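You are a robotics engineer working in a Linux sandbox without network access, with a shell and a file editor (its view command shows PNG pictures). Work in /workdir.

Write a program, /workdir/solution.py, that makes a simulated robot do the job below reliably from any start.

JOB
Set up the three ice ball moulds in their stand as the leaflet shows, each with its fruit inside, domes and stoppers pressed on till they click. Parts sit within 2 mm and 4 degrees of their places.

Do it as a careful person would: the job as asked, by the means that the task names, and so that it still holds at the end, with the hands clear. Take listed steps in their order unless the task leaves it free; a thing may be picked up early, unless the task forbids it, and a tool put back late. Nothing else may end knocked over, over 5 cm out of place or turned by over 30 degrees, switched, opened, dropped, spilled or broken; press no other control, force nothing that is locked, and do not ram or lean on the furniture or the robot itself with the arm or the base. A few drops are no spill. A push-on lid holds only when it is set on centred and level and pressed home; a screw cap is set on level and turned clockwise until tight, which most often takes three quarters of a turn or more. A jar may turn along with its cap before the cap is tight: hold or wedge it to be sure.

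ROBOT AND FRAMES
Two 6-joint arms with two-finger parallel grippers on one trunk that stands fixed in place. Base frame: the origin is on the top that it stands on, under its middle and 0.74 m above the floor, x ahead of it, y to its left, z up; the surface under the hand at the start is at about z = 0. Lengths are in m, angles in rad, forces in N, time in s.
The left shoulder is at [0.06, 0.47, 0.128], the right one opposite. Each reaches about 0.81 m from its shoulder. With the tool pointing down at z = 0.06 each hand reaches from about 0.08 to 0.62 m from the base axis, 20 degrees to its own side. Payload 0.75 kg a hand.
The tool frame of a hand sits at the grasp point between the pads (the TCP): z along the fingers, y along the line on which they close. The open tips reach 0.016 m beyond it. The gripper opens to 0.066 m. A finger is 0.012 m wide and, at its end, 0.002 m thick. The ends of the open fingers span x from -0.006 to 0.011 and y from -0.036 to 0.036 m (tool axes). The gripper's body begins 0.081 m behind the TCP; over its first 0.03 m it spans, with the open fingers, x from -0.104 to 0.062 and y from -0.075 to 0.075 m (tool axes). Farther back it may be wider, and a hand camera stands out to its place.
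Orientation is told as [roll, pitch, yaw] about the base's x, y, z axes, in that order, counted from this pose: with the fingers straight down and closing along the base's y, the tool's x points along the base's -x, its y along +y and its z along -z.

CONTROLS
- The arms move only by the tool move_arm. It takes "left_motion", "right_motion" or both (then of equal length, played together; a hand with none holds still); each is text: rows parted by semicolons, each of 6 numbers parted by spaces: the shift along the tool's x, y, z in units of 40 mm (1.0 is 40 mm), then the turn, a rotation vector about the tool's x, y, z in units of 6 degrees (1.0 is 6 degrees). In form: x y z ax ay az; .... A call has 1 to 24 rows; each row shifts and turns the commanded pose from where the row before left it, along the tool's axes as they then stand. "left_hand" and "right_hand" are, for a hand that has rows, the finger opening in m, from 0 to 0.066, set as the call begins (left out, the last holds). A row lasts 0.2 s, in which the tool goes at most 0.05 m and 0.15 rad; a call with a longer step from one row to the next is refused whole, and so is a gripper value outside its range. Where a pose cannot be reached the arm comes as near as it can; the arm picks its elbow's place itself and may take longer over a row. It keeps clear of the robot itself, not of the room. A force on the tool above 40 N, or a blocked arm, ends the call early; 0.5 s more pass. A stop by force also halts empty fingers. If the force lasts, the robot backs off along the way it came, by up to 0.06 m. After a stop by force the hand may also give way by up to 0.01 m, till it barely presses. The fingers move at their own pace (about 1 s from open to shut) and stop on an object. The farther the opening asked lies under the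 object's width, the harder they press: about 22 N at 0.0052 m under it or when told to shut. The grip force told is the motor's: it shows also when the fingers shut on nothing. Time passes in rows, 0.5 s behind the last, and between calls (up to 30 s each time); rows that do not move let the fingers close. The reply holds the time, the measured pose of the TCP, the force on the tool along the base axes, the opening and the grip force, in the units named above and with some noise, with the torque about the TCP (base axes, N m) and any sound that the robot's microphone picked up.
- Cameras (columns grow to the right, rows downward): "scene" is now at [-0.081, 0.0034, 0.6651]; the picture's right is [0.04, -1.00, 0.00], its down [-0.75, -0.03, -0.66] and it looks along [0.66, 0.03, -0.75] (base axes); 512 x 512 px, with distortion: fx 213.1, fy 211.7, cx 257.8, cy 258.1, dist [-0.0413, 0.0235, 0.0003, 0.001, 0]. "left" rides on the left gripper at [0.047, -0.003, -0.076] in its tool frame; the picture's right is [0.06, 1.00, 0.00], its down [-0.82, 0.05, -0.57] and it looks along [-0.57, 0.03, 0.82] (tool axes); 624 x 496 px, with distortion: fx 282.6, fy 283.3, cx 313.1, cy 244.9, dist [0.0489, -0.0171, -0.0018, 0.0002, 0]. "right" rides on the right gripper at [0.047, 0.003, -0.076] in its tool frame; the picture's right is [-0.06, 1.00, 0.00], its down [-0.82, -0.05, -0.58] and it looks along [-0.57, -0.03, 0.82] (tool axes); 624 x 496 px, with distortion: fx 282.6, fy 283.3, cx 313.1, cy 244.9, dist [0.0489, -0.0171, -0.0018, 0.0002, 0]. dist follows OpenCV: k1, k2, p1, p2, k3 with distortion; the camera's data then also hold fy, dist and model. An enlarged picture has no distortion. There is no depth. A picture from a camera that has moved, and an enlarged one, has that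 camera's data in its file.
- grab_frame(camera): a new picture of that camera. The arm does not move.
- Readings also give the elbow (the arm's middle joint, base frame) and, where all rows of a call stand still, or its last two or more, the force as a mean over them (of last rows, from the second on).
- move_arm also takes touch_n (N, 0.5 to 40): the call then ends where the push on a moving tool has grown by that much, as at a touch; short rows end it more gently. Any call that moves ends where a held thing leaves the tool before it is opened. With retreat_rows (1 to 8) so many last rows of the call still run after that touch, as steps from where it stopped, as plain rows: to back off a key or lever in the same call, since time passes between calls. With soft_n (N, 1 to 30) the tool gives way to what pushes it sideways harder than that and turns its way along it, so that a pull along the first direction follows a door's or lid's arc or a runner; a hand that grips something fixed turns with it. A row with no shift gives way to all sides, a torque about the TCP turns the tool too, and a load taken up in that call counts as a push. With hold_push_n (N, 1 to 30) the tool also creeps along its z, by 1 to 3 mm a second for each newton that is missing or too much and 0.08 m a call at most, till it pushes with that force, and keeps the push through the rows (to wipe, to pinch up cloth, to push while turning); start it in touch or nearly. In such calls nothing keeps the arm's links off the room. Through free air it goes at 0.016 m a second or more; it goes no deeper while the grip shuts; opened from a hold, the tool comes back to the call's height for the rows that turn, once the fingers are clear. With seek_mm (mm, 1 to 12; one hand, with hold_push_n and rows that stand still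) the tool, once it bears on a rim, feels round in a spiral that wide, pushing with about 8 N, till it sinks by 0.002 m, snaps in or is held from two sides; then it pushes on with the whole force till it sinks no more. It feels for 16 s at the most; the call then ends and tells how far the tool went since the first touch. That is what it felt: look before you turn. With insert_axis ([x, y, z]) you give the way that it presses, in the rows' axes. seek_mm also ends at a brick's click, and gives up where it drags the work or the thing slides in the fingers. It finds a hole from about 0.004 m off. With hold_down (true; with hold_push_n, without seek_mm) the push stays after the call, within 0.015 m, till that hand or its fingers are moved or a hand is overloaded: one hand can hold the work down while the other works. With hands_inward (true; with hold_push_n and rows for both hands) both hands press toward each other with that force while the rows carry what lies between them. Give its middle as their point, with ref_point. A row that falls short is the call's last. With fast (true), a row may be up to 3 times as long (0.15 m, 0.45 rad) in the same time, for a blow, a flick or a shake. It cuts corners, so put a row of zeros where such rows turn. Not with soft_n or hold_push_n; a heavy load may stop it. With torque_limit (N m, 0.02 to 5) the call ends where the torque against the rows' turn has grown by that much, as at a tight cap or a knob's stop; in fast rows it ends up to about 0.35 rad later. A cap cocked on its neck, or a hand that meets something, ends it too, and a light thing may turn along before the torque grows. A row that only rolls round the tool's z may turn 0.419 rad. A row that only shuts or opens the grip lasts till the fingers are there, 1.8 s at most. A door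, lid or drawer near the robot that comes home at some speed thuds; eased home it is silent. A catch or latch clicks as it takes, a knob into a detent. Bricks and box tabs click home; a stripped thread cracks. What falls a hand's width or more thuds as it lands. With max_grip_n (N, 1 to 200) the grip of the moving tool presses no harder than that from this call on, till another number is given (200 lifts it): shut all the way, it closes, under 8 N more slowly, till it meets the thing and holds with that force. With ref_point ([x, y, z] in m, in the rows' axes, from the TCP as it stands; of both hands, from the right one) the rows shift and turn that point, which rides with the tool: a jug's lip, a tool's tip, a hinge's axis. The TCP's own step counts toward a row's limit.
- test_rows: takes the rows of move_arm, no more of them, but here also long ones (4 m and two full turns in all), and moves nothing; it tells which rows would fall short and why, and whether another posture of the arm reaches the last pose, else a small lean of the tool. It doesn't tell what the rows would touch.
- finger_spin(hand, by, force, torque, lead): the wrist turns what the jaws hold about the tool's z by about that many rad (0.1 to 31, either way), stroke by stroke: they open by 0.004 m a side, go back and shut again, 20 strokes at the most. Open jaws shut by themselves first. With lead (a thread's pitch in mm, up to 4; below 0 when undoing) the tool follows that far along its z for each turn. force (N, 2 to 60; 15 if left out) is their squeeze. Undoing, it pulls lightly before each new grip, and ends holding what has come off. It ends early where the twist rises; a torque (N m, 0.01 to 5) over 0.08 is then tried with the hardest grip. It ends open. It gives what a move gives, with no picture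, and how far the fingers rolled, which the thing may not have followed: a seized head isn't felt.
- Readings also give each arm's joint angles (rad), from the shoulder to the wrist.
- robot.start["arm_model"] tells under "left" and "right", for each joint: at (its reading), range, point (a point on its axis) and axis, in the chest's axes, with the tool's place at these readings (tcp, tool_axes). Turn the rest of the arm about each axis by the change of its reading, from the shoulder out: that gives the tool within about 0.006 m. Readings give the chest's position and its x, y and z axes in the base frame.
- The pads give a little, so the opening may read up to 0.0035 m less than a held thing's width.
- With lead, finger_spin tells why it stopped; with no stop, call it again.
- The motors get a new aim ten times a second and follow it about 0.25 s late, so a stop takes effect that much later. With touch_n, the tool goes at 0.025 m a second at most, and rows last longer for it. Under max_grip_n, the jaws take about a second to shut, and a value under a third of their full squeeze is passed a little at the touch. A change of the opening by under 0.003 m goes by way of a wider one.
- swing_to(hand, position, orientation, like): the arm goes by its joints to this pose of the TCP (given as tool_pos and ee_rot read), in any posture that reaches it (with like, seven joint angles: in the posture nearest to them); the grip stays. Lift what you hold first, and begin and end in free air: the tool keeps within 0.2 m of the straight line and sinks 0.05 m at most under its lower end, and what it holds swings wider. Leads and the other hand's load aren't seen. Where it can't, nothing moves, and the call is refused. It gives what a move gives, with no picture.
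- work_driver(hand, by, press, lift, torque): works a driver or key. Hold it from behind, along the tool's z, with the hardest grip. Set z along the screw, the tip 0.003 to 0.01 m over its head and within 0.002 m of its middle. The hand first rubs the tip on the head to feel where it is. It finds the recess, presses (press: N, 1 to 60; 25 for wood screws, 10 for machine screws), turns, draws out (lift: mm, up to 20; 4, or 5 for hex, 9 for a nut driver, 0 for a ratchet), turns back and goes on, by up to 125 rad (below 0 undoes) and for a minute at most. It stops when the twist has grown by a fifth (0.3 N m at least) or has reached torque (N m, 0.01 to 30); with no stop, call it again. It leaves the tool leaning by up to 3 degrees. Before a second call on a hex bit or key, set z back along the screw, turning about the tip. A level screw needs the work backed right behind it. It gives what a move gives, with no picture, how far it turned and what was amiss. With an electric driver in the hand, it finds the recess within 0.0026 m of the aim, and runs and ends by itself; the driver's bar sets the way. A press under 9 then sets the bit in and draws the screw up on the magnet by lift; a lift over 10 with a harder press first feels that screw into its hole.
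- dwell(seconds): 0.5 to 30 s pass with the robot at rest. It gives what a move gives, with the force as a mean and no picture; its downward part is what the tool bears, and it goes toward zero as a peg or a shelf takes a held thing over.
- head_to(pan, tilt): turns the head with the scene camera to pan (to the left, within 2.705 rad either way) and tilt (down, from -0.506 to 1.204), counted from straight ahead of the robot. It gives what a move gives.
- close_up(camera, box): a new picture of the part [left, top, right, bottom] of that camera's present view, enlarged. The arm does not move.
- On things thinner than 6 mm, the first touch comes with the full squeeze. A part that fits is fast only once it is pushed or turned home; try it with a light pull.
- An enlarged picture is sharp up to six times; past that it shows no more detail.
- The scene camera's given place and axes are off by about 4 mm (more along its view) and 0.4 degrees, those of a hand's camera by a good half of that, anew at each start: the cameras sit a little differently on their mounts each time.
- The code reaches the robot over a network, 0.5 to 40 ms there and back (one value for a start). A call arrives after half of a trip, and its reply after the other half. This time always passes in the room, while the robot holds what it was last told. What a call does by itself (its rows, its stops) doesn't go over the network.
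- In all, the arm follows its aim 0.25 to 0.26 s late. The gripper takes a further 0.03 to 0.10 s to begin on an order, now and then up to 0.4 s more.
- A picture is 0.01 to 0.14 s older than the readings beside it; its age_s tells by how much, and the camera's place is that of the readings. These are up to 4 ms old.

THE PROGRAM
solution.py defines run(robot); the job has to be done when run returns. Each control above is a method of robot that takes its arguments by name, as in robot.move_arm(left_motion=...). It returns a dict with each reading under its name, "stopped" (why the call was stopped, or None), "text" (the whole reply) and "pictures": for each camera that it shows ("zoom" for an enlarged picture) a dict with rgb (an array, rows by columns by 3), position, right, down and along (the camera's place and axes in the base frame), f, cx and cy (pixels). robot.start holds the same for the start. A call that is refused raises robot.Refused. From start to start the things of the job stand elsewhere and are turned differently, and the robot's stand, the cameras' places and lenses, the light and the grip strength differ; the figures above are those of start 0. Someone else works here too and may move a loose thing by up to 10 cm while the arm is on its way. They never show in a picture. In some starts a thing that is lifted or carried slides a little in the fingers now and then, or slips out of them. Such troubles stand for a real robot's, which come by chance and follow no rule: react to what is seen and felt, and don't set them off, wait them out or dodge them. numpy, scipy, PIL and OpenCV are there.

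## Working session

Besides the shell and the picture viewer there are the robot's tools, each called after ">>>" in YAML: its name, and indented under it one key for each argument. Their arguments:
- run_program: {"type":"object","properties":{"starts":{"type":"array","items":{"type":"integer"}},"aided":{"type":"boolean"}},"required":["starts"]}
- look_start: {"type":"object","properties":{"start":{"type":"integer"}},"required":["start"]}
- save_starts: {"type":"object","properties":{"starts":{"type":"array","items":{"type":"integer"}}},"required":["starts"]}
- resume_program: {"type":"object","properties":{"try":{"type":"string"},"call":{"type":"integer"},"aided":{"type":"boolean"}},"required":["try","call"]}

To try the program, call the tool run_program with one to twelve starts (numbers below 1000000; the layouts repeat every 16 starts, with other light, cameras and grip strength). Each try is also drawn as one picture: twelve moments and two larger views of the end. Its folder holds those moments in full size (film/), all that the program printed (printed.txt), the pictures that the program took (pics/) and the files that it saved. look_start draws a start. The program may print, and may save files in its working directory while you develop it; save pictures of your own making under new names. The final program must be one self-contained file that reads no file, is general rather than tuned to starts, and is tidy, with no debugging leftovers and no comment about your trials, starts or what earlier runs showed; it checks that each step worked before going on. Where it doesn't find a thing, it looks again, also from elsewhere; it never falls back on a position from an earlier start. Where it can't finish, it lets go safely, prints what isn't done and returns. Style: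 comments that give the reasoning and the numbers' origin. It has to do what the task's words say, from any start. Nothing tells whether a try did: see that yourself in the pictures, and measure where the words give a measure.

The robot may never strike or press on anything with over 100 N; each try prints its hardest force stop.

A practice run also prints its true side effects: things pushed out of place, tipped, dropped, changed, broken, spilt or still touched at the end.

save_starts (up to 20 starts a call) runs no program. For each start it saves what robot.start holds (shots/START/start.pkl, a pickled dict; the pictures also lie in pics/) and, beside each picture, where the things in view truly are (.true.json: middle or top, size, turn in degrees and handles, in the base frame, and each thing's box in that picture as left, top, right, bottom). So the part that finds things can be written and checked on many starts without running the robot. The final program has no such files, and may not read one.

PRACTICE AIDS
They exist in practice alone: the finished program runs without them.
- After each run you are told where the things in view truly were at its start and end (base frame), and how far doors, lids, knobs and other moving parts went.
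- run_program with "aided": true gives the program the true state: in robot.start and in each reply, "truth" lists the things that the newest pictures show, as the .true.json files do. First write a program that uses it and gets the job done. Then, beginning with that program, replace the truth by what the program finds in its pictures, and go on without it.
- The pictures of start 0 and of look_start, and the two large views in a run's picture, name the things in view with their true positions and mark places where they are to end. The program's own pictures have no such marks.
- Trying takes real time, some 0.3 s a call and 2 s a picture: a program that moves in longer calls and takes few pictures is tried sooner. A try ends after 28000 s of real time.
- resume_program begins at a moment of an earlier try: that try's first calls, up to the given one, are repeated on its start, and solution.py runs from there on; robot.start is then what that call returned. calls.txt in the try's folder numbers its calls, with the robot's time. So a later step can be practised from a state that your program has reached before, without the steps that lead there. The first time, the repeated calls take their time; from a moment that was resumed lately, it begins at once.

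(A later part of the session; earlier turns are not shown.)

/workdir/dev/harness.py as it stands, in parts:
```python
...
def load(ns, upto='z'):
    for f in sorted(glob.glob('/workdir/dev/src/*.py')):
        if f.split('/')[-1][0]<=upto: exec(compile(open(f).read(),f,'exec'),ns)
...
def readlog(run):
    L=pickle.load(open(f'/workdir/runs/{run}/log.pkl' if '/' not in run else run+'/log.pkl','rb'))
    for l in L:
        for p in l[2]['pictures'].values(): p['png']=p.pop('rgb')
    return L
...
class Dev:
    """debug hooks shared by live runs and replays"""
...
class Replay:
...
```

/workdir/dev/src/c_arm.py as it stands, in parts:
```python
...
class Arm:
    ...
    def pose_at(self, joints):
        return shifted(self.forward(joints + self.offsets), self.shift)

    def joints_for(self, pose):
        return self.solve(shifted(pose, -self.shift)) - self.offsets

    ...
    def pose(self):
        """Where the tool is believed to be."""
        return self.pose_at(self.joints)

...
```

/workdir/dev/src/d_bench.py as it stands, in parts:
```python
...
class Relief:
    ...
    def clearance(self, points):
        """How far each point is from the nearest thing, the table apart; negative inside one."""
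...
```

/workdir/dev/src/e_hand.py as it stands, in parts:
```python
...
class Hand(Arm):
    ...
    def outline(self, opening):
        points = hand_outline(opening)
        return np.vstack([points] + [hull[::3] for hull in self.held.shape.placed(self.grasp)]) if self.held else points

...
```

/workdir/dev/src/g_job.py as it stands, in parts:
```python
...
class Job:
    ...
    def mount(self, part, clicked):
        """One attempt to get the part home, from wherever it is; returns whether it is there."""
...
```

```bash
cd /workdir/dev/src; cat f_plan.py
```

```text
# ---------------------------------------------------------------- choosing how to hold a part

# height: where on the part's axis the pads meet it; bite: how far from the fingertips that is;
# width: of the part there; lean: how far the tool may lean off the part's axis when it is set in;
# entry: how far it goes into what takes it. The heights keep the fingertips 3 mm or more above
# the socket's ring, the dome's shoulder and the dome's neck.
Grip = collections.namedtuple("Grip", "height bite width lean entry")
GRIPS = {"cup": Grip(27 * MM, 8 * MM, 57 * MM, 30 * DEG, 14 * MM),
         "fruit": Grip(None, 5 * MM, None, 20 * DEG, 32 * MM),
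         "dome": Grip(35.5 * MM, 4.5 * MM, 22 * MM, 35 * DEG, 7 * MM),
         "stopper": Grip(17 * MM, 4 * MM, 17.6 * MM, 50 * DEG, 8.8 * MM)}
SPINS = [pose_of(rotation=turn(UP * angle)) for angle in np.arange(0, 360, 15) * DEG]
LEANS = np.arange(-180, 180, 10) * DEG
HOVER = 60 * MM                           # from this far back the hand's camera sees a part whole
RELAY_COST = 5                            # of setting a part down on the way, against strain and crowding


def grip_point(part):
    return part.shape.middle if part.kind == "fruit" else UP * GRIPS[part.kind].height


def grip_width(part):
    return GRIPS[part.kind].width or part.shape.height


def open_width(part):
    return min(FULL_OPEN, grip_width(part) + 14 * MM)


def holding(part, lean):
    """The tool's pose in the part's frame: closing across its axis, and leaning about that line."""
    rotation = turn([0, lean, 0]) @ TOOL_DOWN
    return pose_of(grip_point(part) - rotation @ (TIPS - UP * GRIPS[part.kind].bite), rotation)


def backed(pose, distance):
    return shifted(pose, -distance * pose[:3, 2])


def squared(part):
    """The part's pose, turned about its own axis so that its y is level."""
    axis = UP if part.kind == "fruit" else part.pose[:3, 2]
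    level = unit(np.cross(UP, axis)) if abs(axis[2]) < np.cos(DEG) else unit(np.cross(axis, [1, 0, 0]))
    rotation = np.column_stack([np.cross(level, axis), level, axis])
    return pose_of(part.middle - rotation @ part.shape.middle, rotation)


def spun(hand, frame, hold, relief, opening):
    """The tool poses, as (cost, pose), that hold a part at `frame`; it is round, so there are many."""
    points = hand_outline(opening)
    room = 1 * MM + 0.07 * (0.016 - points[:, 2])        # pose errors grow with the distance from the tips
    options = []
    for pose in (frame @ spin @ hold for spin in SPINS):
        tilt = angle_between(pose[:3, 2], -UP)
        if tilt < 56 * DEG:
            cost = hand.strain(hand.joints_for(pose)) + 0.5 * hand.strain(hand.joints_for(backed(pose, HOVER)))
            if cost < np.inf:
                placed = apply(pose, points)
                gaps = np.minimum(relief.clearance(placed), placed[:, 2]) - room
                crowding = 0.08 * np.square(ramp(gaps, 10 * MM, 0)).sum() + 2 * max(0, -gaps.min() / MM)
                options.append((cost + crowding + (tilt / (35 * DEG)) ** 2, pose))
    return options


def cheapest(options):
    return min((option[0] for option in options), default=np.inf)


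def first_allowed(options):
    """The cheapest (cost, pose, hand) that the controller accepts, or None."""
    refused = []
    for cost, pose, hand in sorted(options, key=lambda option: option[0]):
        if cost < 25 and len(refused) < 12 and not any(
                other is hand and gap_between(pose, bad)[1] < 20 * DEG for bad, other in refused):
            if hand.allows([shifted(backed(pose, HOVER), 0.04 * UP), backed(pose, HOVER), pose]):
                return cost, pose, hand
            dbg('  refused', hand.side, cost, hand.joints_for(pose))  #DBG
            refused.append((pose, hand))
    return None


def seat_options(bench, relief, hand, part, hold):
    """The ways for this hand to set the part in, held thus."""
    lean = angle_between(hold[:3, 2], -UP)
    if lean > GRIPS[part.kind].lean + 6 * DEG:
        return []
    frame = bench.stand @ bench.seat(part)
    # With a fruit the fingers go into the cup, so the hand is checked as it passes the rim.
    above = UP * GRIPS["fruit"].entry * (part.kind == "fruit")
    return [(cost + 0.5 * (lean / GRIPS[part.kind].lean) ** 2, shifted(pose, -above), hand)
            for cost, pose in spun(hand, shifted(frame, above), hold, relief, open_width(part))]


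def pick_options(bench, hand, part):
    """The ways for this hand to take the part, with the cost of getting it home from there."""
    relief, options = bench.relief(without=part), []
    direct = {lean: cheapest(seat_options(bench, relief, hand, part, holding(part, lean))) for lean in LEANS}
    for lean in LEANS:
        # A fruit has no axis, so how it is taken does not bind how it is set in.
        onward = min(direct.values()) if part.kind == "fruit" else direct[lean]
        # The tool can turn a part by about 90 degrees in one go: a head-down one is first laid on its side.
        turns = 1 if abs(lean) < 51 * DEG else 2 if abs(lean) < 141 * DEG else np.inf
        onward = min(onward, turns * RELAY_COST + (lean / (45 * DEG)) ** 2 * 0.3)
        if onward < np.inf:
            options += [(cost + onward, pose, hand)
                        for cost, pose in spun(hand, squared(part), holding(part, lean), relief, open_width(part))]
    return options


def holds_of(hand):
    """The tool's pose in the held part's frame; a fruit has no axis, and allows any."""
    part = hand.held
    if part.kind != "fruit":
        return [inverse(hand.grasp)]
    centre = apply(hand.grasp, part.shape.middle)
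    rotations = [holding(part, lean)[:3, :3] for lean in np.arange(-20, 21, 10) * DEG]
    return [pose_of(part.shape.middle - rotation @ centre, rotation) for rotation in rotations]


def relay_options(bench, relief, hand, hands):
    """The ways to set the held part down on a free spot, from where some hand gets it home."""
    part, holds = hand.held, holds_of(hand)
    spots = np.array([[x, y, 0] for x in np.arange(0.1, 0.48, 0.02) for y in np.arange(-0.24, 0.34, 0.02)])
    room = np.minimum(relief.clearance(spots) - part.shape.radius, 0.045)
    merit = room / 0.01 - np.linalg.norm(spots - bench.stand[:3, 3], axis=1) / 0.15
    chosen = []
    for spot in spots[np.argsort(-merit)][np.sort(-merit) < 0]:
        if len(chosen) < 6 and all(np.linalg.norm(spot - other) > 0.07 for other in chosen):
            chosen.append(spot)
    if angle_between(holds[0][:3, 2], -UP) < 56 * DEG:
        stances = [pose_of()]
    else:                                 # it can only be laid on its side
        stances = [pose_of(UP * part.shape.radius, turn_onto(UP, out)) for out in circle(8)]
    upright = holding(part, 0)
    finishers = [(cheapest(seat_options(bench, relief, other, part, upright)), other) for other in hands]
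    options = []
    for spot in chosen:
        onward = min(cost + cheapest(spun(other, pose_of(spot), upright, relief, open_width(part)))
                     for cost, other in finishers)
        options += [(cost + min(onward, 10), pose, hand) for stance in stances for hold in holds
                    for cost, pose in spun(hand, shifted(stance, spot), hold, relief, open_width(part))]
    return options


def way_over(hand, corners, relief, opening):
    """Poses up, by the joints past the corners, and down to the last: as low as the things allow.

    A load is carried low, so that it has not far to fall. Returns None if there is no such way.
    """
    corners, points = [hand.pose] + corners, hand.outline(max(opening, hand.opening))
    room, stride = (0.018, 0.02) if hand.held else (0.028, 0.04)
    for height in np.arange(min(corner[2, 3] for corner in corners), 0.34, 0.008):
        def raised(pose):
            return shifted(pose, UP * max(0, height - pose[2, 3]))

        poses = [raised(corners[0])]
        for start, end in zip(corners, corners[1:]):
            first, last = hand.joints_for(raised(start)), hand.joints_for(raised(end))
            count = max(1.2 * gap_between(raised(start), raised(end))[0] / stride, np.abs(last - first).max() / 0.12)
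            poses += [raised(hand.pose_at(joints)) for joints in np.linspace(first, last, int(count) + 2)[1:]]
        placed = np.stack([apply(pose, points) for pose in poses])
        if min(relief.clearance(placed).min(), placed[..., 2].min()) > room:
            return poses + corners[-1:]
    return None


def way_to(bench, hand, goal, opening):
    """The way to the goal. A load goes along the stand's side, and not over the other moulds."""
    relief, here, routes = bench.relief(), hand.pose, [[]]
    if hand.held:
        start, end = (apply(inverse(bench.stand), pose[:3, 3]) for pose in (here, goal))
        lane = PLATE_HALF[0] + hand.held.shape.radius + 0.022
        corner_y = np.clip(start[1], -PLATE_HALF[1] - 0.02, PLATE_HALF[1] + 0.02)
        for x in (-lane, lane):
            routes += [[[x, end[1], start[2]]], [[x, corner_y, start[2]], [x, end[1], start[2]]]]
    ways = []
    for route in routes:
        # The tool turns on the way there, and then moves in without turning.
        turned = [hand.pose_at(joints) for joints in np.linspace(hand.joints, hand.joints_for(goal), len(route) + 1)[1:]]
        corners = [pose_of(apply(bench.stand, spot), pose[:3, :3]) for spot, pose in zip(route, turned)]
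        if all(hand.strain(hand.joints_for(corner)) < 4 for corner in corners):
            poses = way_over(hand, corners + [goal], relief, opening)
            if poses:
                places = np.array([pose[:3, 3] for pose in poses])
                over_things = relief.clearance(places * [1, 1, 0] + 0.022 * UP) < 0.006 + (
                    hand.held.shape.radius / 2 if hand.held else 0)
                ways.append((len(poses) + 5 * over_things.sum() + 20 * places[:, 2].sum(), poses))
    if not ways:
        raise Trouble(f"the {hand.side} hand has no clear way")
    dbg('  ways', [round(w[0]) for w in ways])  #DBG
    return min(ways, key=lambda way: way[0])[1]


def viewpoints(hand, relief, point, distance):
    """Tool poses, as (cost, pose, hand), from which the hand's camera looks down at the point."""
    return [(cost, pose, hand) for lean in np.array([0, -15, 15, 30]) * DEG
            for cost, pose in spun(hand, pose_of(point), backed(pose_of(rotation=turn([0, lean, 0]) @ TOOL_DOWN), distance),
                                   relief, FULL_OPEN)]
```

>>> run_program:
  starts: [0]
  aided: true

```text
start 0: the program ran to its end; ended at 445 s after 365 calls; force stops 0; side effects: none; picture: runs/017_start0/film.png
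truly, at the start (base frame, m): mould cup middle [0.421, 0.399, 0.029], turned -146.0 degrees; cherry middle [0.178, 0.232, 0.011], turned -111.0 degrees; mould cup middle [0.245, 0.399, 0.026], turned -146.0 degrees; melon ball middle [0.306, 0.237, 0.023], turned 162.0 degrees; mould cup middle [0.182, 0.12, 0.018], turned 166.0 degrees; green grape middle [0.366, 0.114, 0.01], turned -134.0 degrees; mould dome middle [0.21, -0.314, 0.027], turned -20.0 degrees; mould stopper middle [0.304, -0.255, 0.023], turned 77.0 degrees; mould dome middle [0.299, -0.375, 0.021], turned -9.0 degrees; mould stopper middle [0.171, -0.212, 0.012], turned -44.0 degrees; mould dome middle [0.386, 0.007, 0.021], turned 32.0 degrees; mould stopper middle [0.193, -0.14, 0.012], turned 128.0 degrees; fruit board middle [0.353, 0.331, 0.007], turned -93.0 degrees; ice mould stand middle [0.28, 0.05, 0.012], turned -90.0 degrees; dome board middle [0.325, -0.218, 0.01], turned -90.0 degrees; ice ball moulds leaflet middle [0.584, 0.04, 0.133], turned -93.0 degrees
truly, at the end (base frame, m): mould cup middle [0.285, 0.126, 0.028], turned 169.0 degrees; cherry middle [0.286, 0.125, 0.027], turned -112.0 degrees; mould cup middle [0.285, 0.049, 0.028], turned 156.0 degrees; melon ball middle [0.285, 0.05, 0.028], turned 145.0 degrees; mould cup middle [0.285, -0.027, 0.028], turned 119.0 degrees; green grape middle [0.285, -0.027, 0.026], turned -171.0 degrees; mould dome middle [0.21, -0.314, 0.027], turned -20.0 degrees; mould stopper middle [0.304, -0.255, 0.023], turned 77.0 degrees; mould dome middle [0.285, 0.049, 0.06], turned 20.0 degrees; mould stopper middle [0.171, -0.212, 0.012], turned -44.0 degrees; mould dome middle [0.285, -0.027, 0.06], turned 15.0 degrees; mould stopper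 middle [0.285, -0.027, 0.083], turned 168.0 degrees; fruit board middle [0.353, 0.331, 0.007], turned -93.0 degrees; dome board middle [0.325, -0.218, 0.01], turned -90.0 degrees; checked tea towel middle [0.267, 0.699, 0.019], its own corners [[0.354, 0.665, 0.01], [0.28, 0.741, 0.001], [0.174, 0.782, 0.001], [0.284, 0.634, 0.042]], 20% lying open; cocktail napkin middle [0.105, 0.698, 0.015], its own corners [[0.082, 0.72, 0.004], [0.071, 0.82, 0.001], [0.094, 0.636, 0.033], [0.187, 0.652, 0.001]], 32% lying open
Looking again: the cherry is not on its seat after all.
Looking again: the cherry is not on its seat after all.
Looking again: the cherry is not on its seat after all.
Looking again: the cherry is not on its seat after all.
Looking again: the cherry is not on its seat after all.
Looking again: the cherry is not on its seat after all.
Looking again: the cherry is not on its seat after all.
Looking again: the cherry is not on its seat after all.
Looking again: the right hand has no clear way.
Looking again: the right hand has no clear way.
Looking again: the right hand has no clear way.
Looking again: the right hand has no clear way.
Looking again: the right hand has no clear way.
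Looking again: the right hand has no clear way.
Looking again: the right hand has no clear way.
Looking again: the right hand has no clear way.
Looking again: the right hand has no clear way.
Not in place: cherry, blue dome, blue stopper, pink stopper.
```

```bash
cd /workdir/runs/017_start0; cat dbg.txt | cut -c1-200; ls dbg
```

```text
2 == blue cup
6 fingers left 0.97 [-1.1 2.0 6.6] [0.05 0.03 0.14]
6   ways (73)
9 cal left 0.78 [8.5 -5.0 0.0] [0.40 -2.42 0.03]
9   ways (118)
12 cal left 0.83 [-0.34 1.30 -0.56] [0.17 0.25 0.01]
12   ways (208)
16 cal left 0.74 [1.33 0.48 -0.51] [0.03 -0.01 0.23]
16   ways (97)
19 cal left 0.78 [-0.09 0.93 -0.09] [-0.01 0.02 -0.04]
19   learnt 1.06 [7.1 -0.5 2.7 -36.4 11.6 17.5] [1.8 4.5 0.6]
20 fingers right 0.99 [-0.22 -2.24 2.23] [-0.05 0.03 -0.14]
20   ways (120)
21   ways (90)
24 cal right 0.75 [1.7 -5.0 -3.0] [-1.27 -1.22 2.47]
24   ways (118)
27 cal right 0.75 [2.46 -1.33 -0.54] [0.13 0.23 0.46]
27   ways (208)
31 cal right 0.77 [0.47 -1.81 -0.89] [-0.01 0.11 -0.07]
31   ways (106)
34 cal right 0.82 [0.57 -1.57 0.07] [0.02 0.05 0.04]
34   learnt 1.99 [3.6 -1.1 -2.2 24.1 -7.3 46.7] [1.59 -0.38 0.79]
35  plan left 0.52 tilt 0.06 lean 0.00 [-0.21 0.19 1.96 0.04 0.97 0.04]
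35   ways (141)
37   ways (61)
39   sight ((1.38, blue cup, 12, 0), (1.10, blue dome, 12, 173))
39   spot [3.02 -2.50 0.65] 0.22
40  plan left 0.53 tilt 0.22 lean 0.00 [-0.21 0.20 1.95 0.03 0.98 0.04]
42   near 0.96 [-0.42 1.07 -0.39] miss [0.72 1.85 0.62]
44   near 0.97 [0.32 -0.39 0.61] miss [-0.26 0.63 -0.52]
45   down None [0.82 -1.22 1.17] [-0.80 0.40 1.30]
46   width 55.80 57.00
48   held (0.71, 0.71, 0.71, 0.71, 0.47, 0.71) [0.05 -0.07 0.27] [0.05 0.33 0.00]
49  seat 0.41 [-1.02 0.32 1.77 0.04 1.03 0.02]
49   ways (154, 250, 238, 188, 184)
52   held (0.78, 0.78, 0.78, 0.67, 0.45, 0.78) [-0.09 0.05 0.12] [-0.07 -0.06 0.00]
52   line 0.71 [0.92 -0.73 -0.20] [0.05 -0.30 0.05] miss [-1.73 -0.44 0.07] 0.14
54   held (0.75, 0.75, 0.76, 0.62, 0.41, 0.75) [0.02 -0.04 -0.01] [0.29 0.00 -0.00]
54   line 0.73 [1.47 -0.08 -0.17] [0.10 -0.32 0.13] miss [0.52 -0.43 -0.61] 0.11
55   in [0.90 0.02 -0.26] [-1.0 2.3 8.6]
58   seat? 0.66 0.50 [0.78 0.51 1.19]
58 == pink cup
58   ways (72)
63  plan left 0.76 tilt 10.92 lean 10.00 [-0.48 -0.46 2.69 0.15 0.72 -0.49]
63   ways (75)
65   sight ((1.50, pink cup, 0, 21), (1.24, pink dome, 11, 140))
65   spot [2.39 -0.87 0.59] 20.90
66  plan left 0.78 tilt 10.90 lean 10.00 [-0.48 -0.45 2.68 0.15 0.72 -0.50]
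68   near 0.97 [0.16 0.61 0.22] miss [0.96 0.42 1.15]
69   down None [0.07 0.70 0.10] [0.30 -0.80 1.60]
70   width 56.10 57.00
72   held (0.87) [-0.30 -0.01 0.16] [0.09 0.22 0.01]
73  seat 0.67 [-1.10 0.64 1.24 0.03 1.41 -0.06]
73   ways (204, 226, 211, 226, 233)
77   held (0.79, 0.79, 0.69, 0.69, 0.56, 0.65) [-0.06 -0.04 0.28] [0.76 -0.26 0.13]
77   line 0.63 [-0.87 -0.98 -1.00] [0.17 0.71 0.16] miss [-1.92 -0.27 -1.95] 0.65
79   held (0.80) [0.02 -0.02 -0.06] [0.04 0.10 0.01]
79   line 0.66 [0.02 -1.09 -0.44] [0.19 0.79 0.22] miss [-0.84 -0.44 -1.54] 0.13
80   in [-0.3 1.5 8.2] [-4.2 8.0 15.5]
83   seat? 0.56 0.52 [0.42 0.13 2.25]
83 == teal cup
83   ways (89)
88  plan left 0.72 tilt 0.81 lean 0.00 [-1.25 0.24 1.94 0.02 0.95 0.05]
88   ways (82)
90   sight ((1.37, teal cup, -1, 0), (1.14, teal dome, 1, 174))
90   spot [1.32 0.61 -0.89] 0.49
91  plan left 0.72 tilt 0.49 lean 0.00 [-1.25 0.24 1.94 0.03 0.95 0.05]
93   near 0.92 [-0.25 0.40 0.34] miss [0.15 1.03 -0.81]
94   down None [0.71 -0.19 0.54] [-0.60 -0.90 1.30]
95   width 56.20 57.00
97   held (0.84) [-0.32 0.00 -0.15] [0.13 -0.02 0.00]
98  seat 0.65 [-1.17 0.77 0.99 0.04 1.37 0.92]
98   ways (85, 77, 87)
101   held (0.77, 0.76, 0.62, 0.62, 0.38, 0.77) [-0.03 -0.00 -0.08] [-0.21 0.03 -0.00]
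101   line 0.62 [-0.40 0.87 -1.25] [0.32 0.68 0.27] miss [-1.68 -0.25 -2.25] 0.77
103   held (0.80, 0.80, 0.66, 0.66, 0.39, 0.80) [-0.02 0.02 0.05] [0.06 -0.07 0.00]
103   line 0.61 [-0.24 0.24 -0.98] [0.29 0.69 0.31] miss [-1.57 -0.18 0.22] 0.17
105   held (0.80, 0.80, 0.66, 0.66, 0.37, 0.80) [-0.03 0.01 0.04] [-0.11 -0.10 -0.00]
105   line 0.60 [-0.37 -0.14 -0.69] [0.10 0.64 0.13] miss [-1.38 -0.50 0.25] 0.25
106   in [1.64 0.14 0.19] [-0.2 -1.2 8.9]
109   seat? 0.57 0.52 [1.5 1.8 3.7]
109 == cherry
109   ways (95)
115  plan left 0.78 tilt 0.00 lean 0.00 [-1.14 -0.02 2.36 0.04 0.79 -0.11]
115   ways (60)
117   sight ((0.99, cherry, -5, 0))
117   spot [0.99 0.34 0.00] 0.00
118  plan left 0.79 tilt 0.00 lean 0.00 [-1.14 -0.02 2.36 0.04 0.79 -0.10]
120   near 0.73 [0.16 0.29 -1.97] miss [0.56 0.97 2.73]
121   down None [0.95 -0.98 1.11] [-1.00 -0.20 1.80]
122   width 19.70 22.00
124   held (0.64, 0.64, 0.61, 0.62, 0.04, 0.64) [-1.18 0.16 1.07] [0.00 -0.00 0.00]
125  seat 0.55 [-1.01 0.34 1.78 0.04 1.01 0.02]
125   ways (60, 72, 72, 122, 95)
128   held (0.55, 0.55, 0.51, 0.40, 0.44, 0.55) [0.32 0.10 0.07] [0.00 -0.00 0.00]
128   line 0.59 [-0.04 0.37 0.34] [0.80 1.01 0.43] miss [-1.79 0.11 -0.65] 0.00
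130   held (0.54, 0.54, 0.56, 0.53, 0.45, 0.54) [-0.42 0.04 1.10] [0.00 0.00 0.00]
130   line 0.61 [0.03 0.27 -0.01] [0.85 1.01 0.42] miss [0.19 -0.61 -0.07] 0.00
135   seat? 0.59 0.00 [2.48 2.74 0.00]
135 == cherry
135   ways (68)
140   ways (73)
142   seat? 0.58 0.00 [2.66 2.49 0.00]
142 !! the cherry is not on its seat after all
142 == cherry
142   ways (71)
147   ways (73)
149   seat? 0.58 0.00 [2.67 2.44 0.00]
149 !! the cherry is not on its seat after all
149 == cherry
149   ways (70)
154   ways (73)
156   seat? 0.57 0.00 [2.62 2.46 0.00]
156 !! the cherry is not on its seat after all
156 == cherry
156   ways (71)
161   ways (73)
163   seat? 0.58 0.00 [2.80 2.63 0.00]
163 !! the cherry is not on its seat after all
163 == cherry
163   ways (71)
168   ways (73)
170   seat? 0.58 0.00 [2.61 2.47 0.00]
170 !! the cherry is not on its seat after all
170 == cherry
170   ways (71)
175   ways (73)
177   seat? 0.58 0.00 [2.81 2.71 0.00]
177 !! the cherry is not on its seat after all
177 == cherry
177   ways (70)
182   ways (73)
184   seat? 0.58 0.00 [2.80 2.68 0.00]
184 !! the cherry is not on its seat after all
184 == cherry
184   ways (71)
189   ways (73)
191   seat? 0.58 0.00 [2.60 2.44 0.00]
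191 !! the cherry is not on its seat after all
191 == melon ball
191   ways (71)
196  plan left 0.57 tilt 0.00 lean 0.00 [-0.78 0.14 2.09 0.04 0.90 -0.01]
196   ways (53)
198   sight ((0.99, melon ball, 11, 0))
198   spot [2.37 -1.58 -0.00] 0.00
199  plan left 0.58 tilt 0.00 lean 0.00 [-0.78 0.15 2.08 0.04 0.90 -0.01]
201   near 0.98 [-1.00 1.05 0.34] miss [2.45 1.15 -0.84]
203   near 0.98 [0.53 -0.65 0.25] miss [0.31 1.00 1.22]
204   down None [-0.62 -0.03 1.09] [0.40 -0.20 1.70]
205   width 22.90 24.00
207   held (0.80, 0.80, 0.83) [-0.73 -0.07 1.89] [-0.00 -0.00 -0.00]
208  seat 0.25 [-1.10 0.53 1.45 0.04 1.15 -0.06]
208   ways (105, 141, 123, 107, 121)
211   held (0.78, 0.78, 0.78, 0.35, 0.41, 0.78) [0.22 0.14 -0.49] [-0.00 -0.00 -0.00]
211   line 0.57 [-0.49 -0.25 -0.47] [0.37 0.63 0.28] miss [-2.17 -1.73 0.12] 0.00
213   held (0.78, 0.78, 0.78, 0.77, 0.42, 0.78) [-0.33 0.12 1.02] [0.00 -0.00 0.00]
213   line 0.57 [-0.11 0.13 -0.07] [0.42 0.62 0.31] miss [-0.24 -0.64 -0.14] 0.00
218   seat? 0.58 0.58 [1.50 0.82 0.00]
218 == grape
218   ways (84)
223  plan left 1.32 tilt 0.00 lean 0.00 [-0.88 0.53 1.51 0.04 1.09 -0.11]
223   ways (69)
225   sight ((0.84, grape, -2, 0))
225   spot [1.08 -0.73 -0.00] 0.00
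226  plan left 1.32 tilt 0.00 lean 0.00 [-0.88 0.53 1.51 0.04 1.09 -0.11]
228   near 0.73 [0.38 -0.11 -0.42] miss [0.43 2.69 -1.36]
230   near 0.70 [0.30 -0.33 -0.71] miss [-0.05 1.31 2.85]
231   down None [0.90 -1.20 0.99] [-0.60 -1.60 0.90]
232   width 17.80 20.00
234   held (0.74, 0.74, 0.76, 0.76, 0.74, 0.74) [-0.93 0.11 2.08] [0.00 0.00 0.00]
235  seat 0.85 [-1.15 0.64 1.27 0.00 1.05 0.16]
235   ways (69, 137, 145, 90, 99)
238   held (0.66, 0.66, 0.66, 0.65, 0.02, 0.66) [0.45 0.08 -0.73] [0.00 0.00 0.00]
238   line 0.64 [0.15 0.66 -0.97] [0.39 0.84 0.17] miss [-2.56 -1.01 0.92] 0.00
240   held (0.69, 0.69, 0.72, 0.73, 0.02, 0.68) [-0.23 0.04 0.52] [0.00 0.00 0.00]
240   line 0.63 [-1.07 1.00 -1.41] [0.73 0.98 0.20] miss [-0.70 -1.12 -0.35] 0.00
245   seat? 0.61 0.97 [1.89 1.12 0.00]
245 == pink dome
245   ways (89)
250  plan right 0.28 tilt 9.99 lean 10.00 [0.37 -0.23 2.49 0.02 0.72 -0.22]
250   ways (60)
252   sight ((1.41, pink dome, 2, 0))
252   spot [4.5 3.1 1.9] 0.46
253  plan right 0.29 tilt 9.89 lean 10.00 [0.37 -0.22 2.47 0.03 0.73 -0.23]
255   near 0.91 [0.47 -0.81 0.03] miss [0.25 -1.31 -0.16]
256   down None [0.70 -0.88 1.12] [-0.10 1.00 1.00]
257   width 21.90 22.00
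259   held (0.59, 0.59, 0.39, 0.39, 0.40, 0.59) [-0.95 0.05 0.38] [0.22 0.03 -0.04]
260  seat 0.19 [1.17 0.68 1.02 -0.04 1.27 0.08]
260   ways (218, 287, 248, 264, 259)
264   held (0.61, 0.61, 0.61, 0.31, 0.29, 0.61) [-0.15 -0.08 0.27] [-0.00 0.29 0.00]
264   line 0.64 [-0.95 0.98 1.16] [-0.67 0.38 0.08] miss [0.1 -1.0 -4.6] 0.33
266   held (0.61, 0.61, 0.61, 0.29, 0.31, 0.61) [-0.00 0.01 0.03] [0.00 0.02 -0.00]
266   line 0.62 [-1.22 0.66 1.34] [-0.76 0.82 0.04] miss [-0.57 0.05 -0.89] 0.32
267    press 2.00 None [-0.5 0.6 3.8] [0.3 -1.9 4.5] False
268    press 5.00 None [2.12 -0.02 -0.92] [1.40 0.10 2.30] True
271   seat? 0.53 0.52 [0.43 1.14 0.30]
271 == teal dome
271   ways (96)
276  plan left 0.21 tilt 10.00 lean 10.00 [-0.97 0.71 1.11 0.02 1.14 0.07]
276   ways (88)
278   sight ((1.51, teal dome, -1, 0))
278   spot [0.24 -1.41 -0.53] 0.12
279  plan left 0.22 tilt 9.94 lean 10.00 [-0.97 0.72 1.10 0.02 1.14 0.07]
281   near 0.90 [-0.27 0.25 -0.18] miss [0.4 3.5 -2.0]
283   near 0.92 [-0.47 0.17 -0.09] miss [0.19 -0.06 -0.43]
284   down None [0.87 -2.82 2.22] [-0.50 -1.10 0.80]
285   width 21.50 22.00
287   held (0.72, 0.72, 0.72, 0.72, 0.41, 0.72) [-0.03 -0.01 0.34] [0.50 -0.02 -0.09]
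288  seat 0.13 [-1.16 0.59 1.18 0.02 1.18 0.14]
288   ways (60, 153, 167, 62, 69)
291   held (0.59, 0.59, 0.59, 0.29, 0.27, 0.36) [-0.05 0.03 0.04] [0.11 0.29 -0.02]
291   line 0.57 [-0.49 0.55 -1.03] [0.50 0.27 0.07] miss [-2.89 -1.54 -0.95] 0.16
293   held (0.62, 0.62, 0.62, 0.33, 0.32, 0.62) [-0.02 -0.01 0.04] [-0.03 -0.02 0.01]
293   line 0.58 [-1.04 0.89 -0.63] [0.71 0.33 0.06] miss [-0.34 -0.32 -0.23] 0.63
294    press 2.00 None [1.10 -0.20 -0.02] [0.60 -1.10 3.20] False
295    press 5.00 None [2.02 -0.03 -0.82] [-0.2 1.7 7.1] True
298   seat? 0.46 0.32 [1.4 0.4 3.8]
298 == pink stopper
298   ways (90)
303  plan right 19.60 tilt 40.16 lean 140.00 [1.46 0.38 1.99 -0.42 1.39 2.66]
303 !! the right hand has no clear way
303 == pink stopper
307  plan right 19.60 tilt 40.16 lean 140.00 [1.46 0.38 1.99 -0.42 1.39 2.66]
307 !! the right hand has no clear way
307 == pink stopper
311  plan right 19.60 tilt 40.16 lean 140.00 [1.46 0.38 1.99 -0.42 1.39 2.66]
311 !! the right hand has no clear way
311 == pink stopper
315  plan right 19.60 tilt 40.16 lean 140.00 [1.46 0.38 1.99 -0.42 1.39 2.66]
315 !! the right hand has no clear way
315 == pink stopper
319  plan right 19.60 tilt 40.16 lean 140.00 [1.46 0.38 1.99 -0.42 1.39 2.66]
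319 !! the right hand has no clear way
319 == pink stopper
323  plan right 19.60 tilt 40.16 lean 140.00 [1.46 0.38 1.99 -0.42 1.39 2.66]
323 !! the right hand has no clear way
323 == pink stopper
327  plan right 19.60 tilt 40.16 lean 140.00 [1.46 0.38 1.99 -0.42 1.39 2.66]
327 !! the right hand has no clear way
327 == pink stopper
331  plan right 19.60 tilt 40.16 lean 140.00 [1.46 0.38 1.99 -0.42 1.39 2.66]
331 !! the right hand has no clear way
331 == pink stopper
335  plan right 19.60 tilt 40.16 lean 140.00 [1.46 0.38 1.99 -0.42 1.39 2.66]
335 !! the right hand has no clear way
335 == teal stopper
339  plan right 0.32 tilt 0.71 lean 0.00 [1.20 0.20 2.03 -0.04 0.92 0.90]
339   ways (72)
341   sight ((1.19, teal stopper, 0, 0))
341   spot [2.25 1.44 0.00] 0.07
342  plan right 0.33 tilt 0.07 lean 0.00 [1.19 0.21 2.01 -0.02 0.93 0.88]
344   near 0.84 [0.51 0.27 0.00] miss [-0.20 -1.17 -1.04]
345   down None [-0.80 -0.90 0.94] [-0.30 0.20 1.90]
346   width 16.20 17.60
348   held (0.53, 0.54, 0.53, 0.53, 0.19, 0.54) [-0.94 -0.09 0.57] [0.12 1.13 -0.00]
349  seat 0.25 [1.11 0.52 1.25 -0.02 1.37 0.02]
349   ways (64, 69, 69, 110, 96)
352   held (0.48, 0.49, 0.49, 0.44, 0.11, 0.47) [-0.01 -0.24 0.18] [-0.17 -2.41 -0.01]
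352   line 0.59 [-0.00 2.18 0.36] [0.06 1.07 0.12] miss [-2.71 -0.10 -1.30] 2.86
354   held (0.50, 0.50, 0.49, 0.41, 0.10, 0.50) [0.63 0.03 -1.01] [-0.25 0.80 -0.00]
354   line 0.59 [0.04 1.49 -0.27] [0.07 1.15 0.15] miss [-0.03 -1.16 0.15] 0.89
356   held (0.49, 0.49, 0.50, 0.42, 0.10, 0.49) [-0.39 -0.03 0.63] [-0.18 -0.89 -0.01]
356   line 0.62 [0.34 1.55 0.61] [0.00 1.07 0.19] miss [-0.75 0.49 -1.49] 0.88
357    press 2.00 None [-0.7 1.8 7.0] [-0.2 -0.9 11.9] False
358    press 5.00 None [-0.1 2.6 7.0] [0.7 -1.2 15.0] False
359    press 8.00 None [1.8 2.3 5.1] [-0.2 -1.5 14.0] False
360    press 11.00 None [1.94 1.67 -1.55] [-0.7 -0.4 14.6] True
364   seat? 0.56 0.21 [2.06 0.20 3.09]
364   ways (92)
039.jpg
042.jpg
044.jpg
048.jpg
052.jpg
054.jpg
058.jpg
065.jpg
068.jpg
072.jpg
077.jpg
079.jpg
083.jpg
090.jpg
093.jpg
097.jpg
101.jpg
103.jpg
105.jpg
109.jpg
117.jpg
120.jpg
124.jpg
128.jpg
130.jpg
135.jpg
142.jpg
149.jpg
156.jpg
163.jpg
170.jpg
177.jpg
184.jpg
191.jpg
198.jpg
201.jpg
203.jpg
207.jpg
211.jpg
213.jpg
218.jpg
225.jpg
228.jpg
230.jpg
234.jpg
238.jpg
240.jpg
245.jpg
252.jpg
255.jpg
259.jpg
264.jpg
266.jpg
271.jpg
278.jpg
281.jpg
283.jpg
287.jpg
291.jpg
293.jpg
298.jpg
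341.jpg
344.jpg
348.jpg
352.jpg
354.jpg
356.jpg
364.jpg
```

View /workdir/runs/017_start0/film.png

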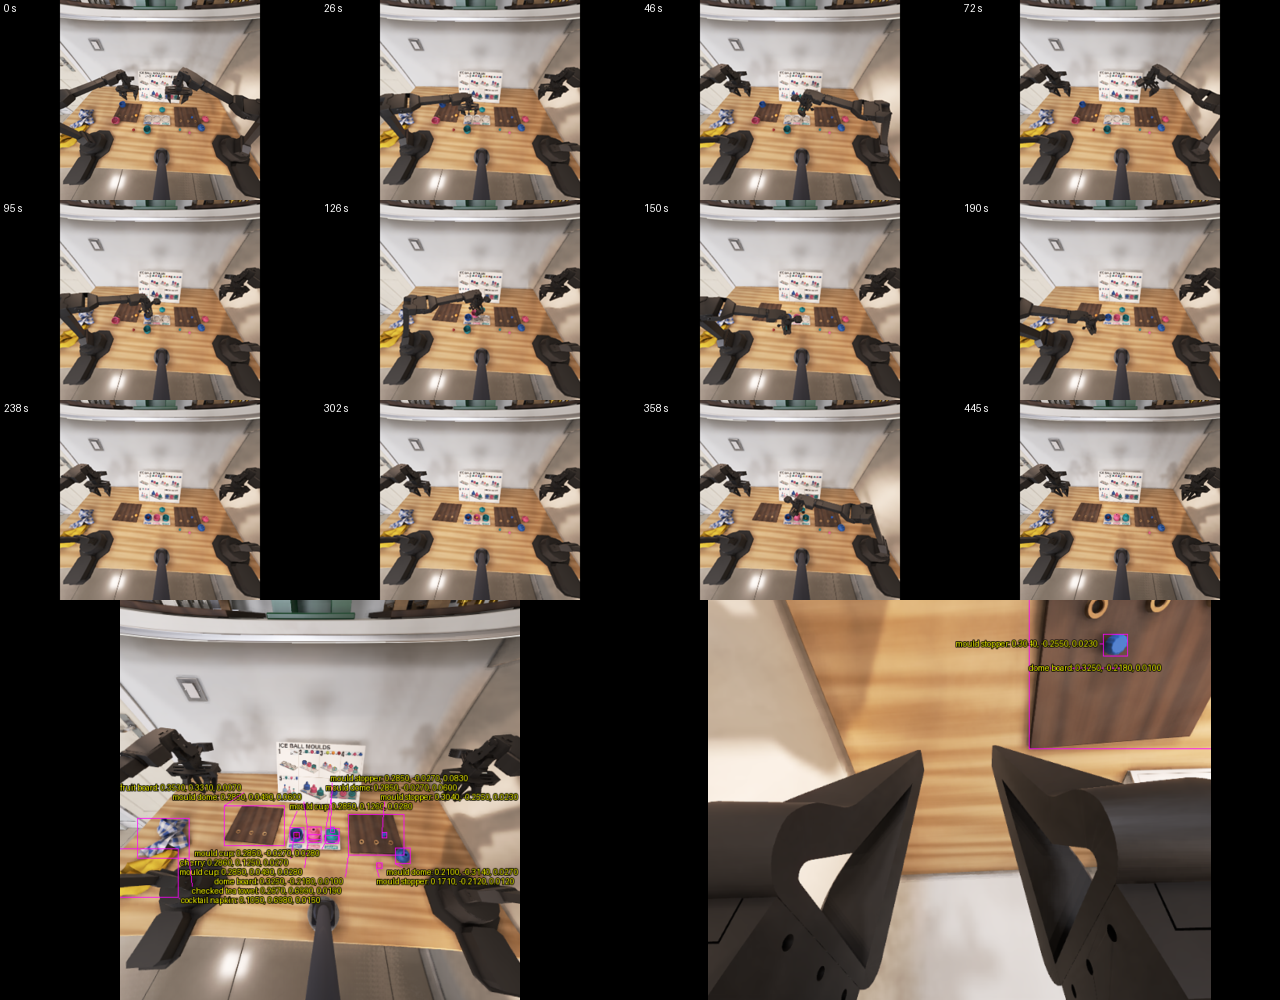

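```bash
cd /workdir/dev; R=../runs/017_start0/dbg; python3 cat.py ../view/a.png 3 $R/058.jpg $R/135.jpg $R/218.jpg $R/271.jpg $R/298.jpg $R/364.jpg; cat cat.py; python3 -c "
from PIL import Image; print(Image.open('../view/a.png').size)"
```

```text
import sys, cv2, numpy as np
# usage: cat.py out ncols files...
out=sys.argv[1]; n=int(sys.argv[2]); fs=sys.argv[3:]
ims=[cv2.imread(f) for f in fs]
H=max(i.shape[0] for i in ims); W=max(i.shape[1] for i in ims)
P=[]
for f,i in zip(fs,ims):
    c=np.zeros((H,W,3),np.uint8); c[:i.shape[0],:i.shape[1]]=i
    cv2.putText(c,f.split('/')[-1][:-4],(3,14),0,.5,(0,255,0),1); P.append(c)
while len(P)%n: P.append(np.zeros((H,W,3),np.uint8))
cv2.imwrite(out,np.vstack([np.hstack(P[i:i+n]) for i in range(0,len(P),n)]))
(2808, 1492)
```

View /workdir/view/a.png

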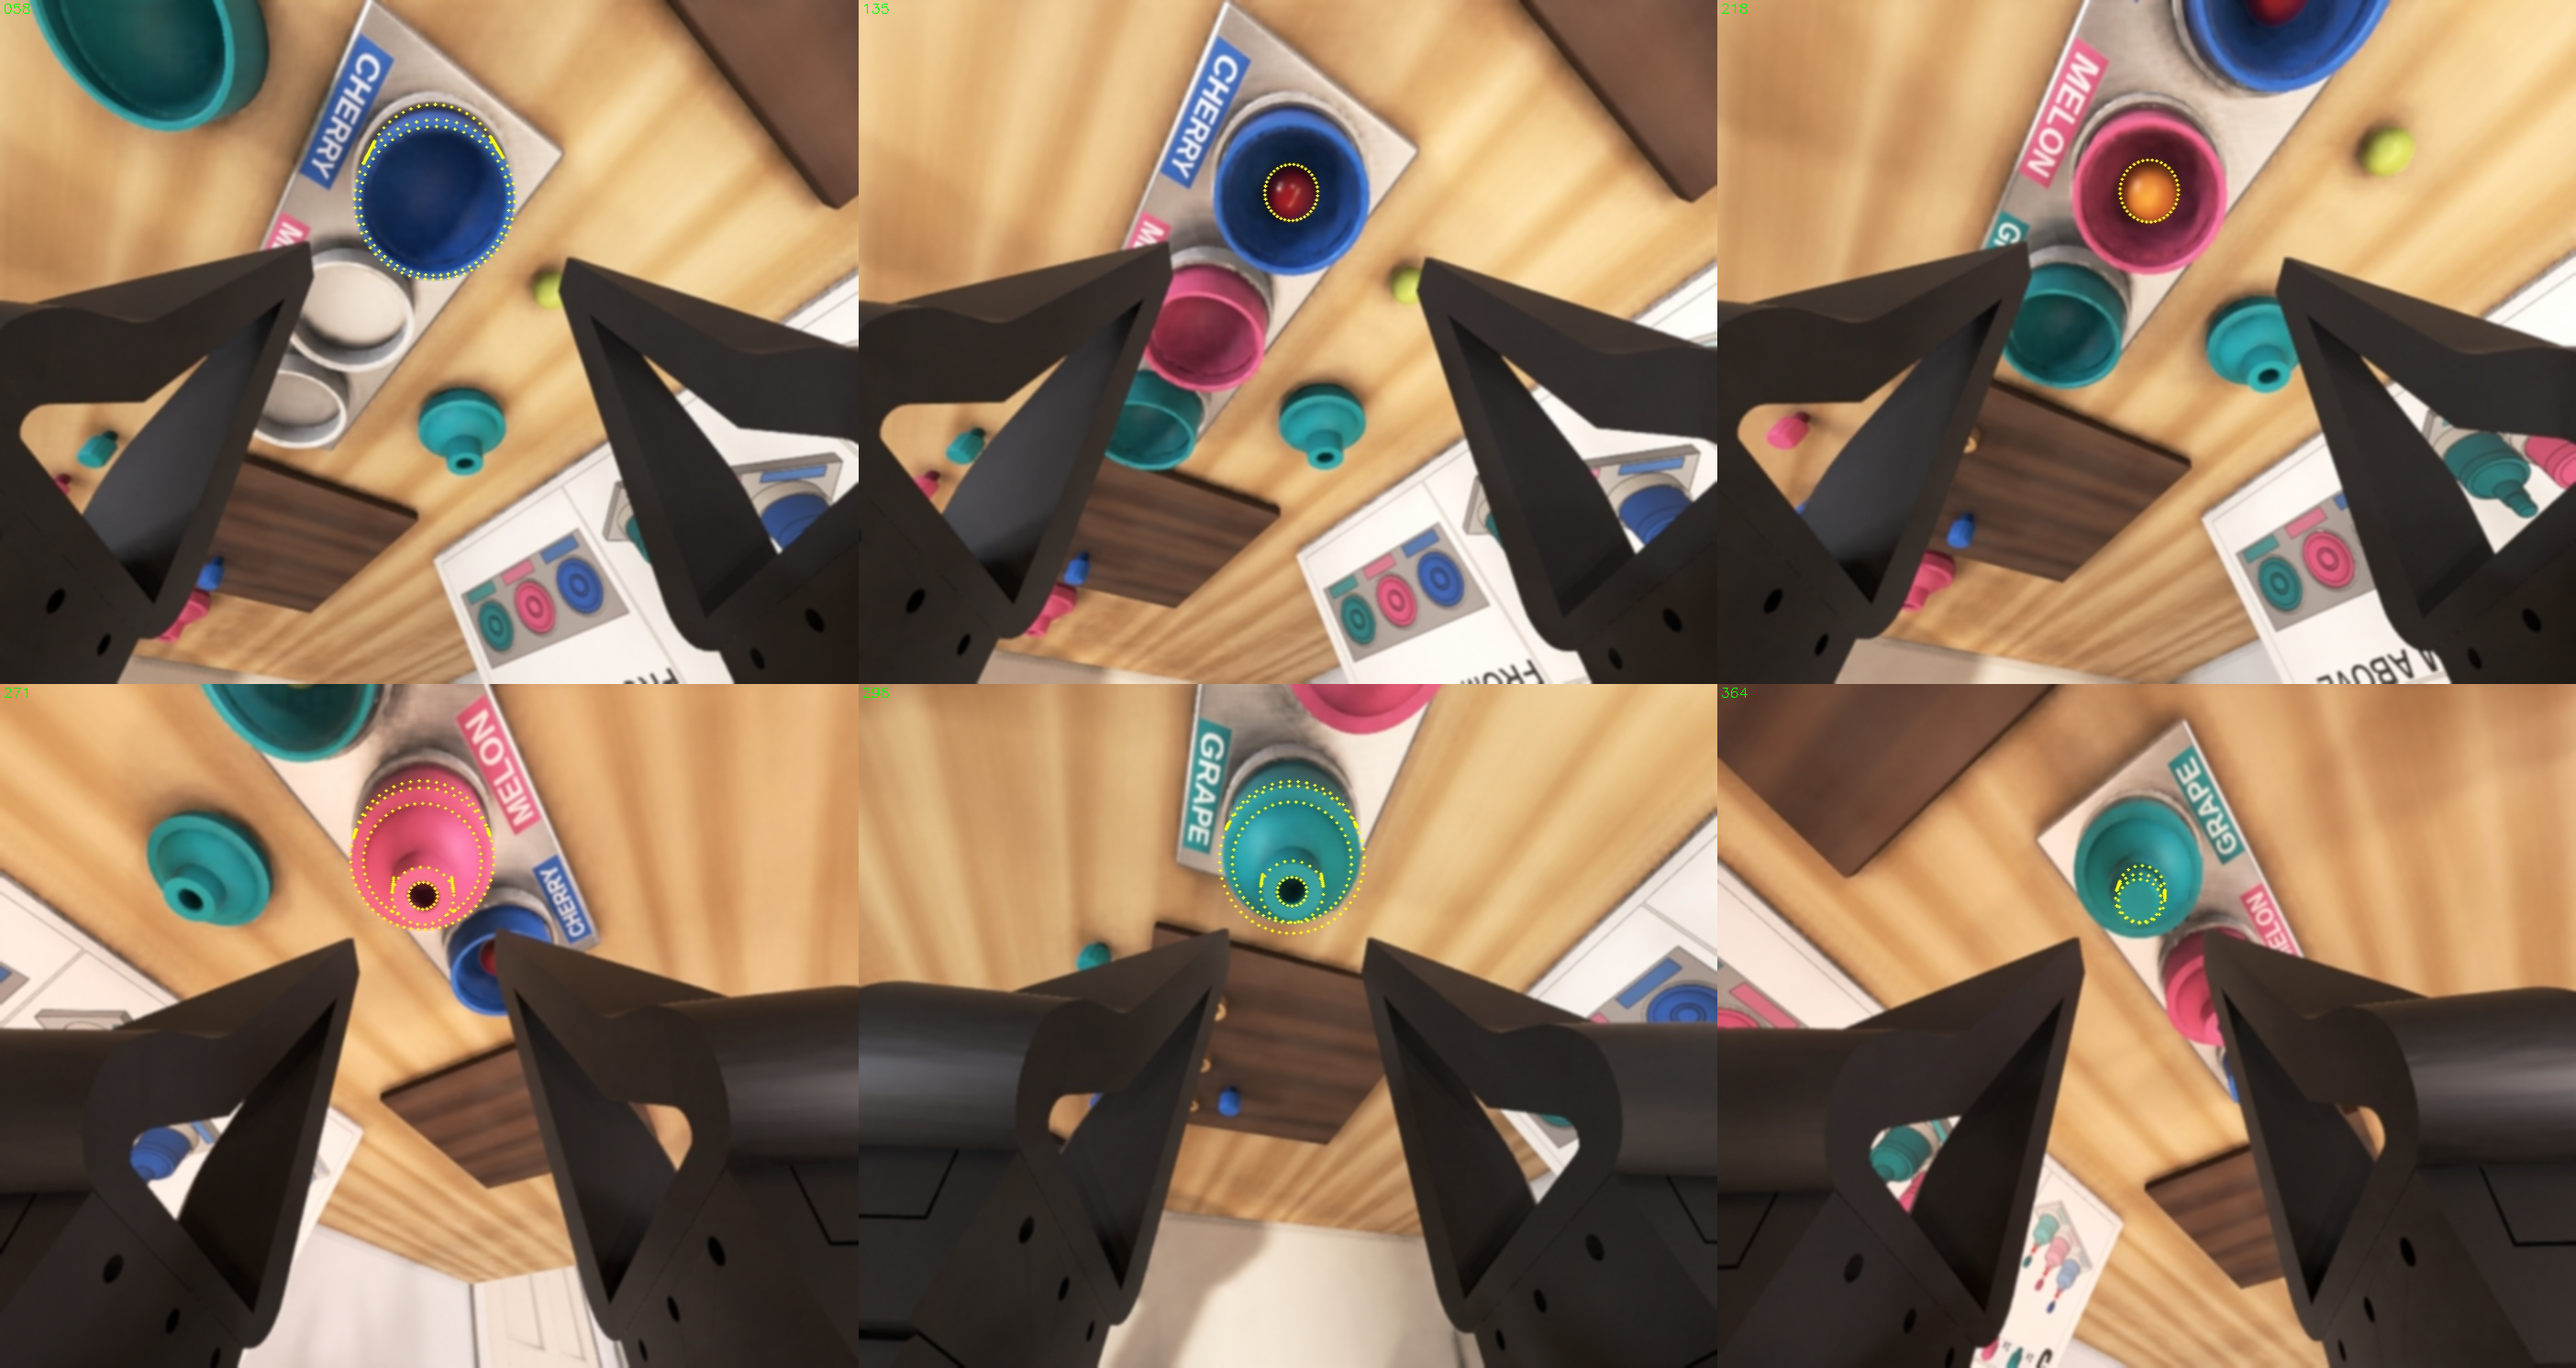

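```bash
cd /workdir/dev; R=../runs/017_start0/dbg; python3 - <<'E'
import cv2,numpy as np
R='../runs/017_start0/dbg/'
ims=[cv2.imread(R+f'{n}.jpg') for n in (344,348,352,356)]
print([i.shape for i in ims])
c=[cv2.resize(ims[0][100:500,270:670],None,fx=1.6,fy=1.6)]+[cv2.resize(i[130:530,270:670],None,fx=1.6,fy=1.6) for i in ims[1:]]
cv2.imwrite('../view/a.png',np.vstack([np.hstack(c[:2]),np.hstack(c[2:])]))
E
cp -r src src_017
cat > r1.py <<'E'
# replay 017, record seat views and the state at the failed way
import harness,pickle,sys,copy,os,numpy as np
ns={}; harness.load(ns); os.makedirs('/tmp/rp',exist_ok=True)
d=harness.Dev(ns,'/tmp/rp'); L=harness.readlog(sys.argv[1]); d.robot=r=harness.Replay(L)
ns['show']=lambda *a,**k:None
job=ns['Job'](r); rec=[]
look=ns['Hand'].look
def mylook(self,box=ns['WHOLE_VIEW']):
    v=look(self,box)
    rec.append(dict(call=len(r.log)-1,side=self.side,pose=v.pose.copy(),hidden=v.hidden.copy(),stand=job.bench.stand.copy(),placed=[p.name for p in job.bench.placed],held=self.held and self.held.name,grasp=None if self.held is None else self.grasp.copy(),mount=self.mount.copy(),tool=self.pose.copy(),opening=self.opening))
    return v
ns['Hand'].look=mylook
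wt=ns['way_to']; done=[]
def myway(bench,hand,goal,opening):
    try: return wt(bench,hand,goal,opening)
    except ns['Trouble']:
        if not done:
            done.append(1)
            relief=bench.relief(); pts=hand.outline(0.066)
            print('goal',goal.round(3),hand.joints_for(goal).round(2))
            for h in (0.1,0.2,0.3):
                e=ns['shifted'](goal,ns['UP']*max(0,h-goal[2,3]))
                print(h,hand.joints_for(e).round(2),[round(float(relief.clearance(ns['apply'](hand.pose_at(j),pts)[None]).min()),3) for j in np.linspace(hand.joints,hand.joints_for(e),10)])
            print([(p.name,p.pose is not None and p.pose[:3,2:].T.round(3).tolist()) for p in bench.loose])
        raise
ns['way_to']=myway
try: job.do()
finally: pickle.dump(rec,open(f'/workdir/dev/looks_{sys.argv[1]}.pkl','wb'))
E
time python3 r1.py 017_start0 2>&1 | grep -v "Looking again"
```

```text
[(746, 936, 3), (746, 936, 3), (746, 936, 3), (746, 936, 3)]
goal [[-0.385  0.866  0.318  0.148]
 [ 0.66   0.5   -0.561 -0.174]
 [-0.645 -0.006 -0.764  0.063]
 [ 0.     0.     0.     1.   ]] [ 1.51  0.37  1.82 -0.38  1.58  2.63]
0.1 [ 1.51  0.3   1.78 -0.38  1.68  2.59] [0.183, 0.164, 0.144, 0.124, 0.103, 0.098, 0.086, 0.071, 0.047, 0.012]
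0.2 [ 1.51  0.19  1.58 -0.41  1.97  2.47] [0.183, 0.174, 0.164, 0.155, 0.146, 0.138, 0.132, 0.108, 0.051, 0.012]
0.3 [ 1.51  0.18  1.27 -0.49  2.27  2.32] [0.183, 0.185, 0.174, 0.158, 0.158, 0.169, 0.173, 0.111, 0.053, 0.012]
[('cherry', [[-0.0, 0.0, 1.0], [0.284, 0.128, 0.011]]), ('blue dome', [[-0.292, -0.059, 0.955], [0.213, -0.312, 0.007]]), ('blue stopper', [[-0.021, 0.024, 0.999], [0.301, -0.253, 0.011]]), ('pink stopper', [[-0.004, -0.005, -1.0], [0.17, -0.213, 0.023]]), ('teal stopper', [[-0.012, -0.001, 1.0], [0.19, -0.138, 0.0]])]
real	0m48.457s
user	0m47.027s
sys	0m1.244s
```

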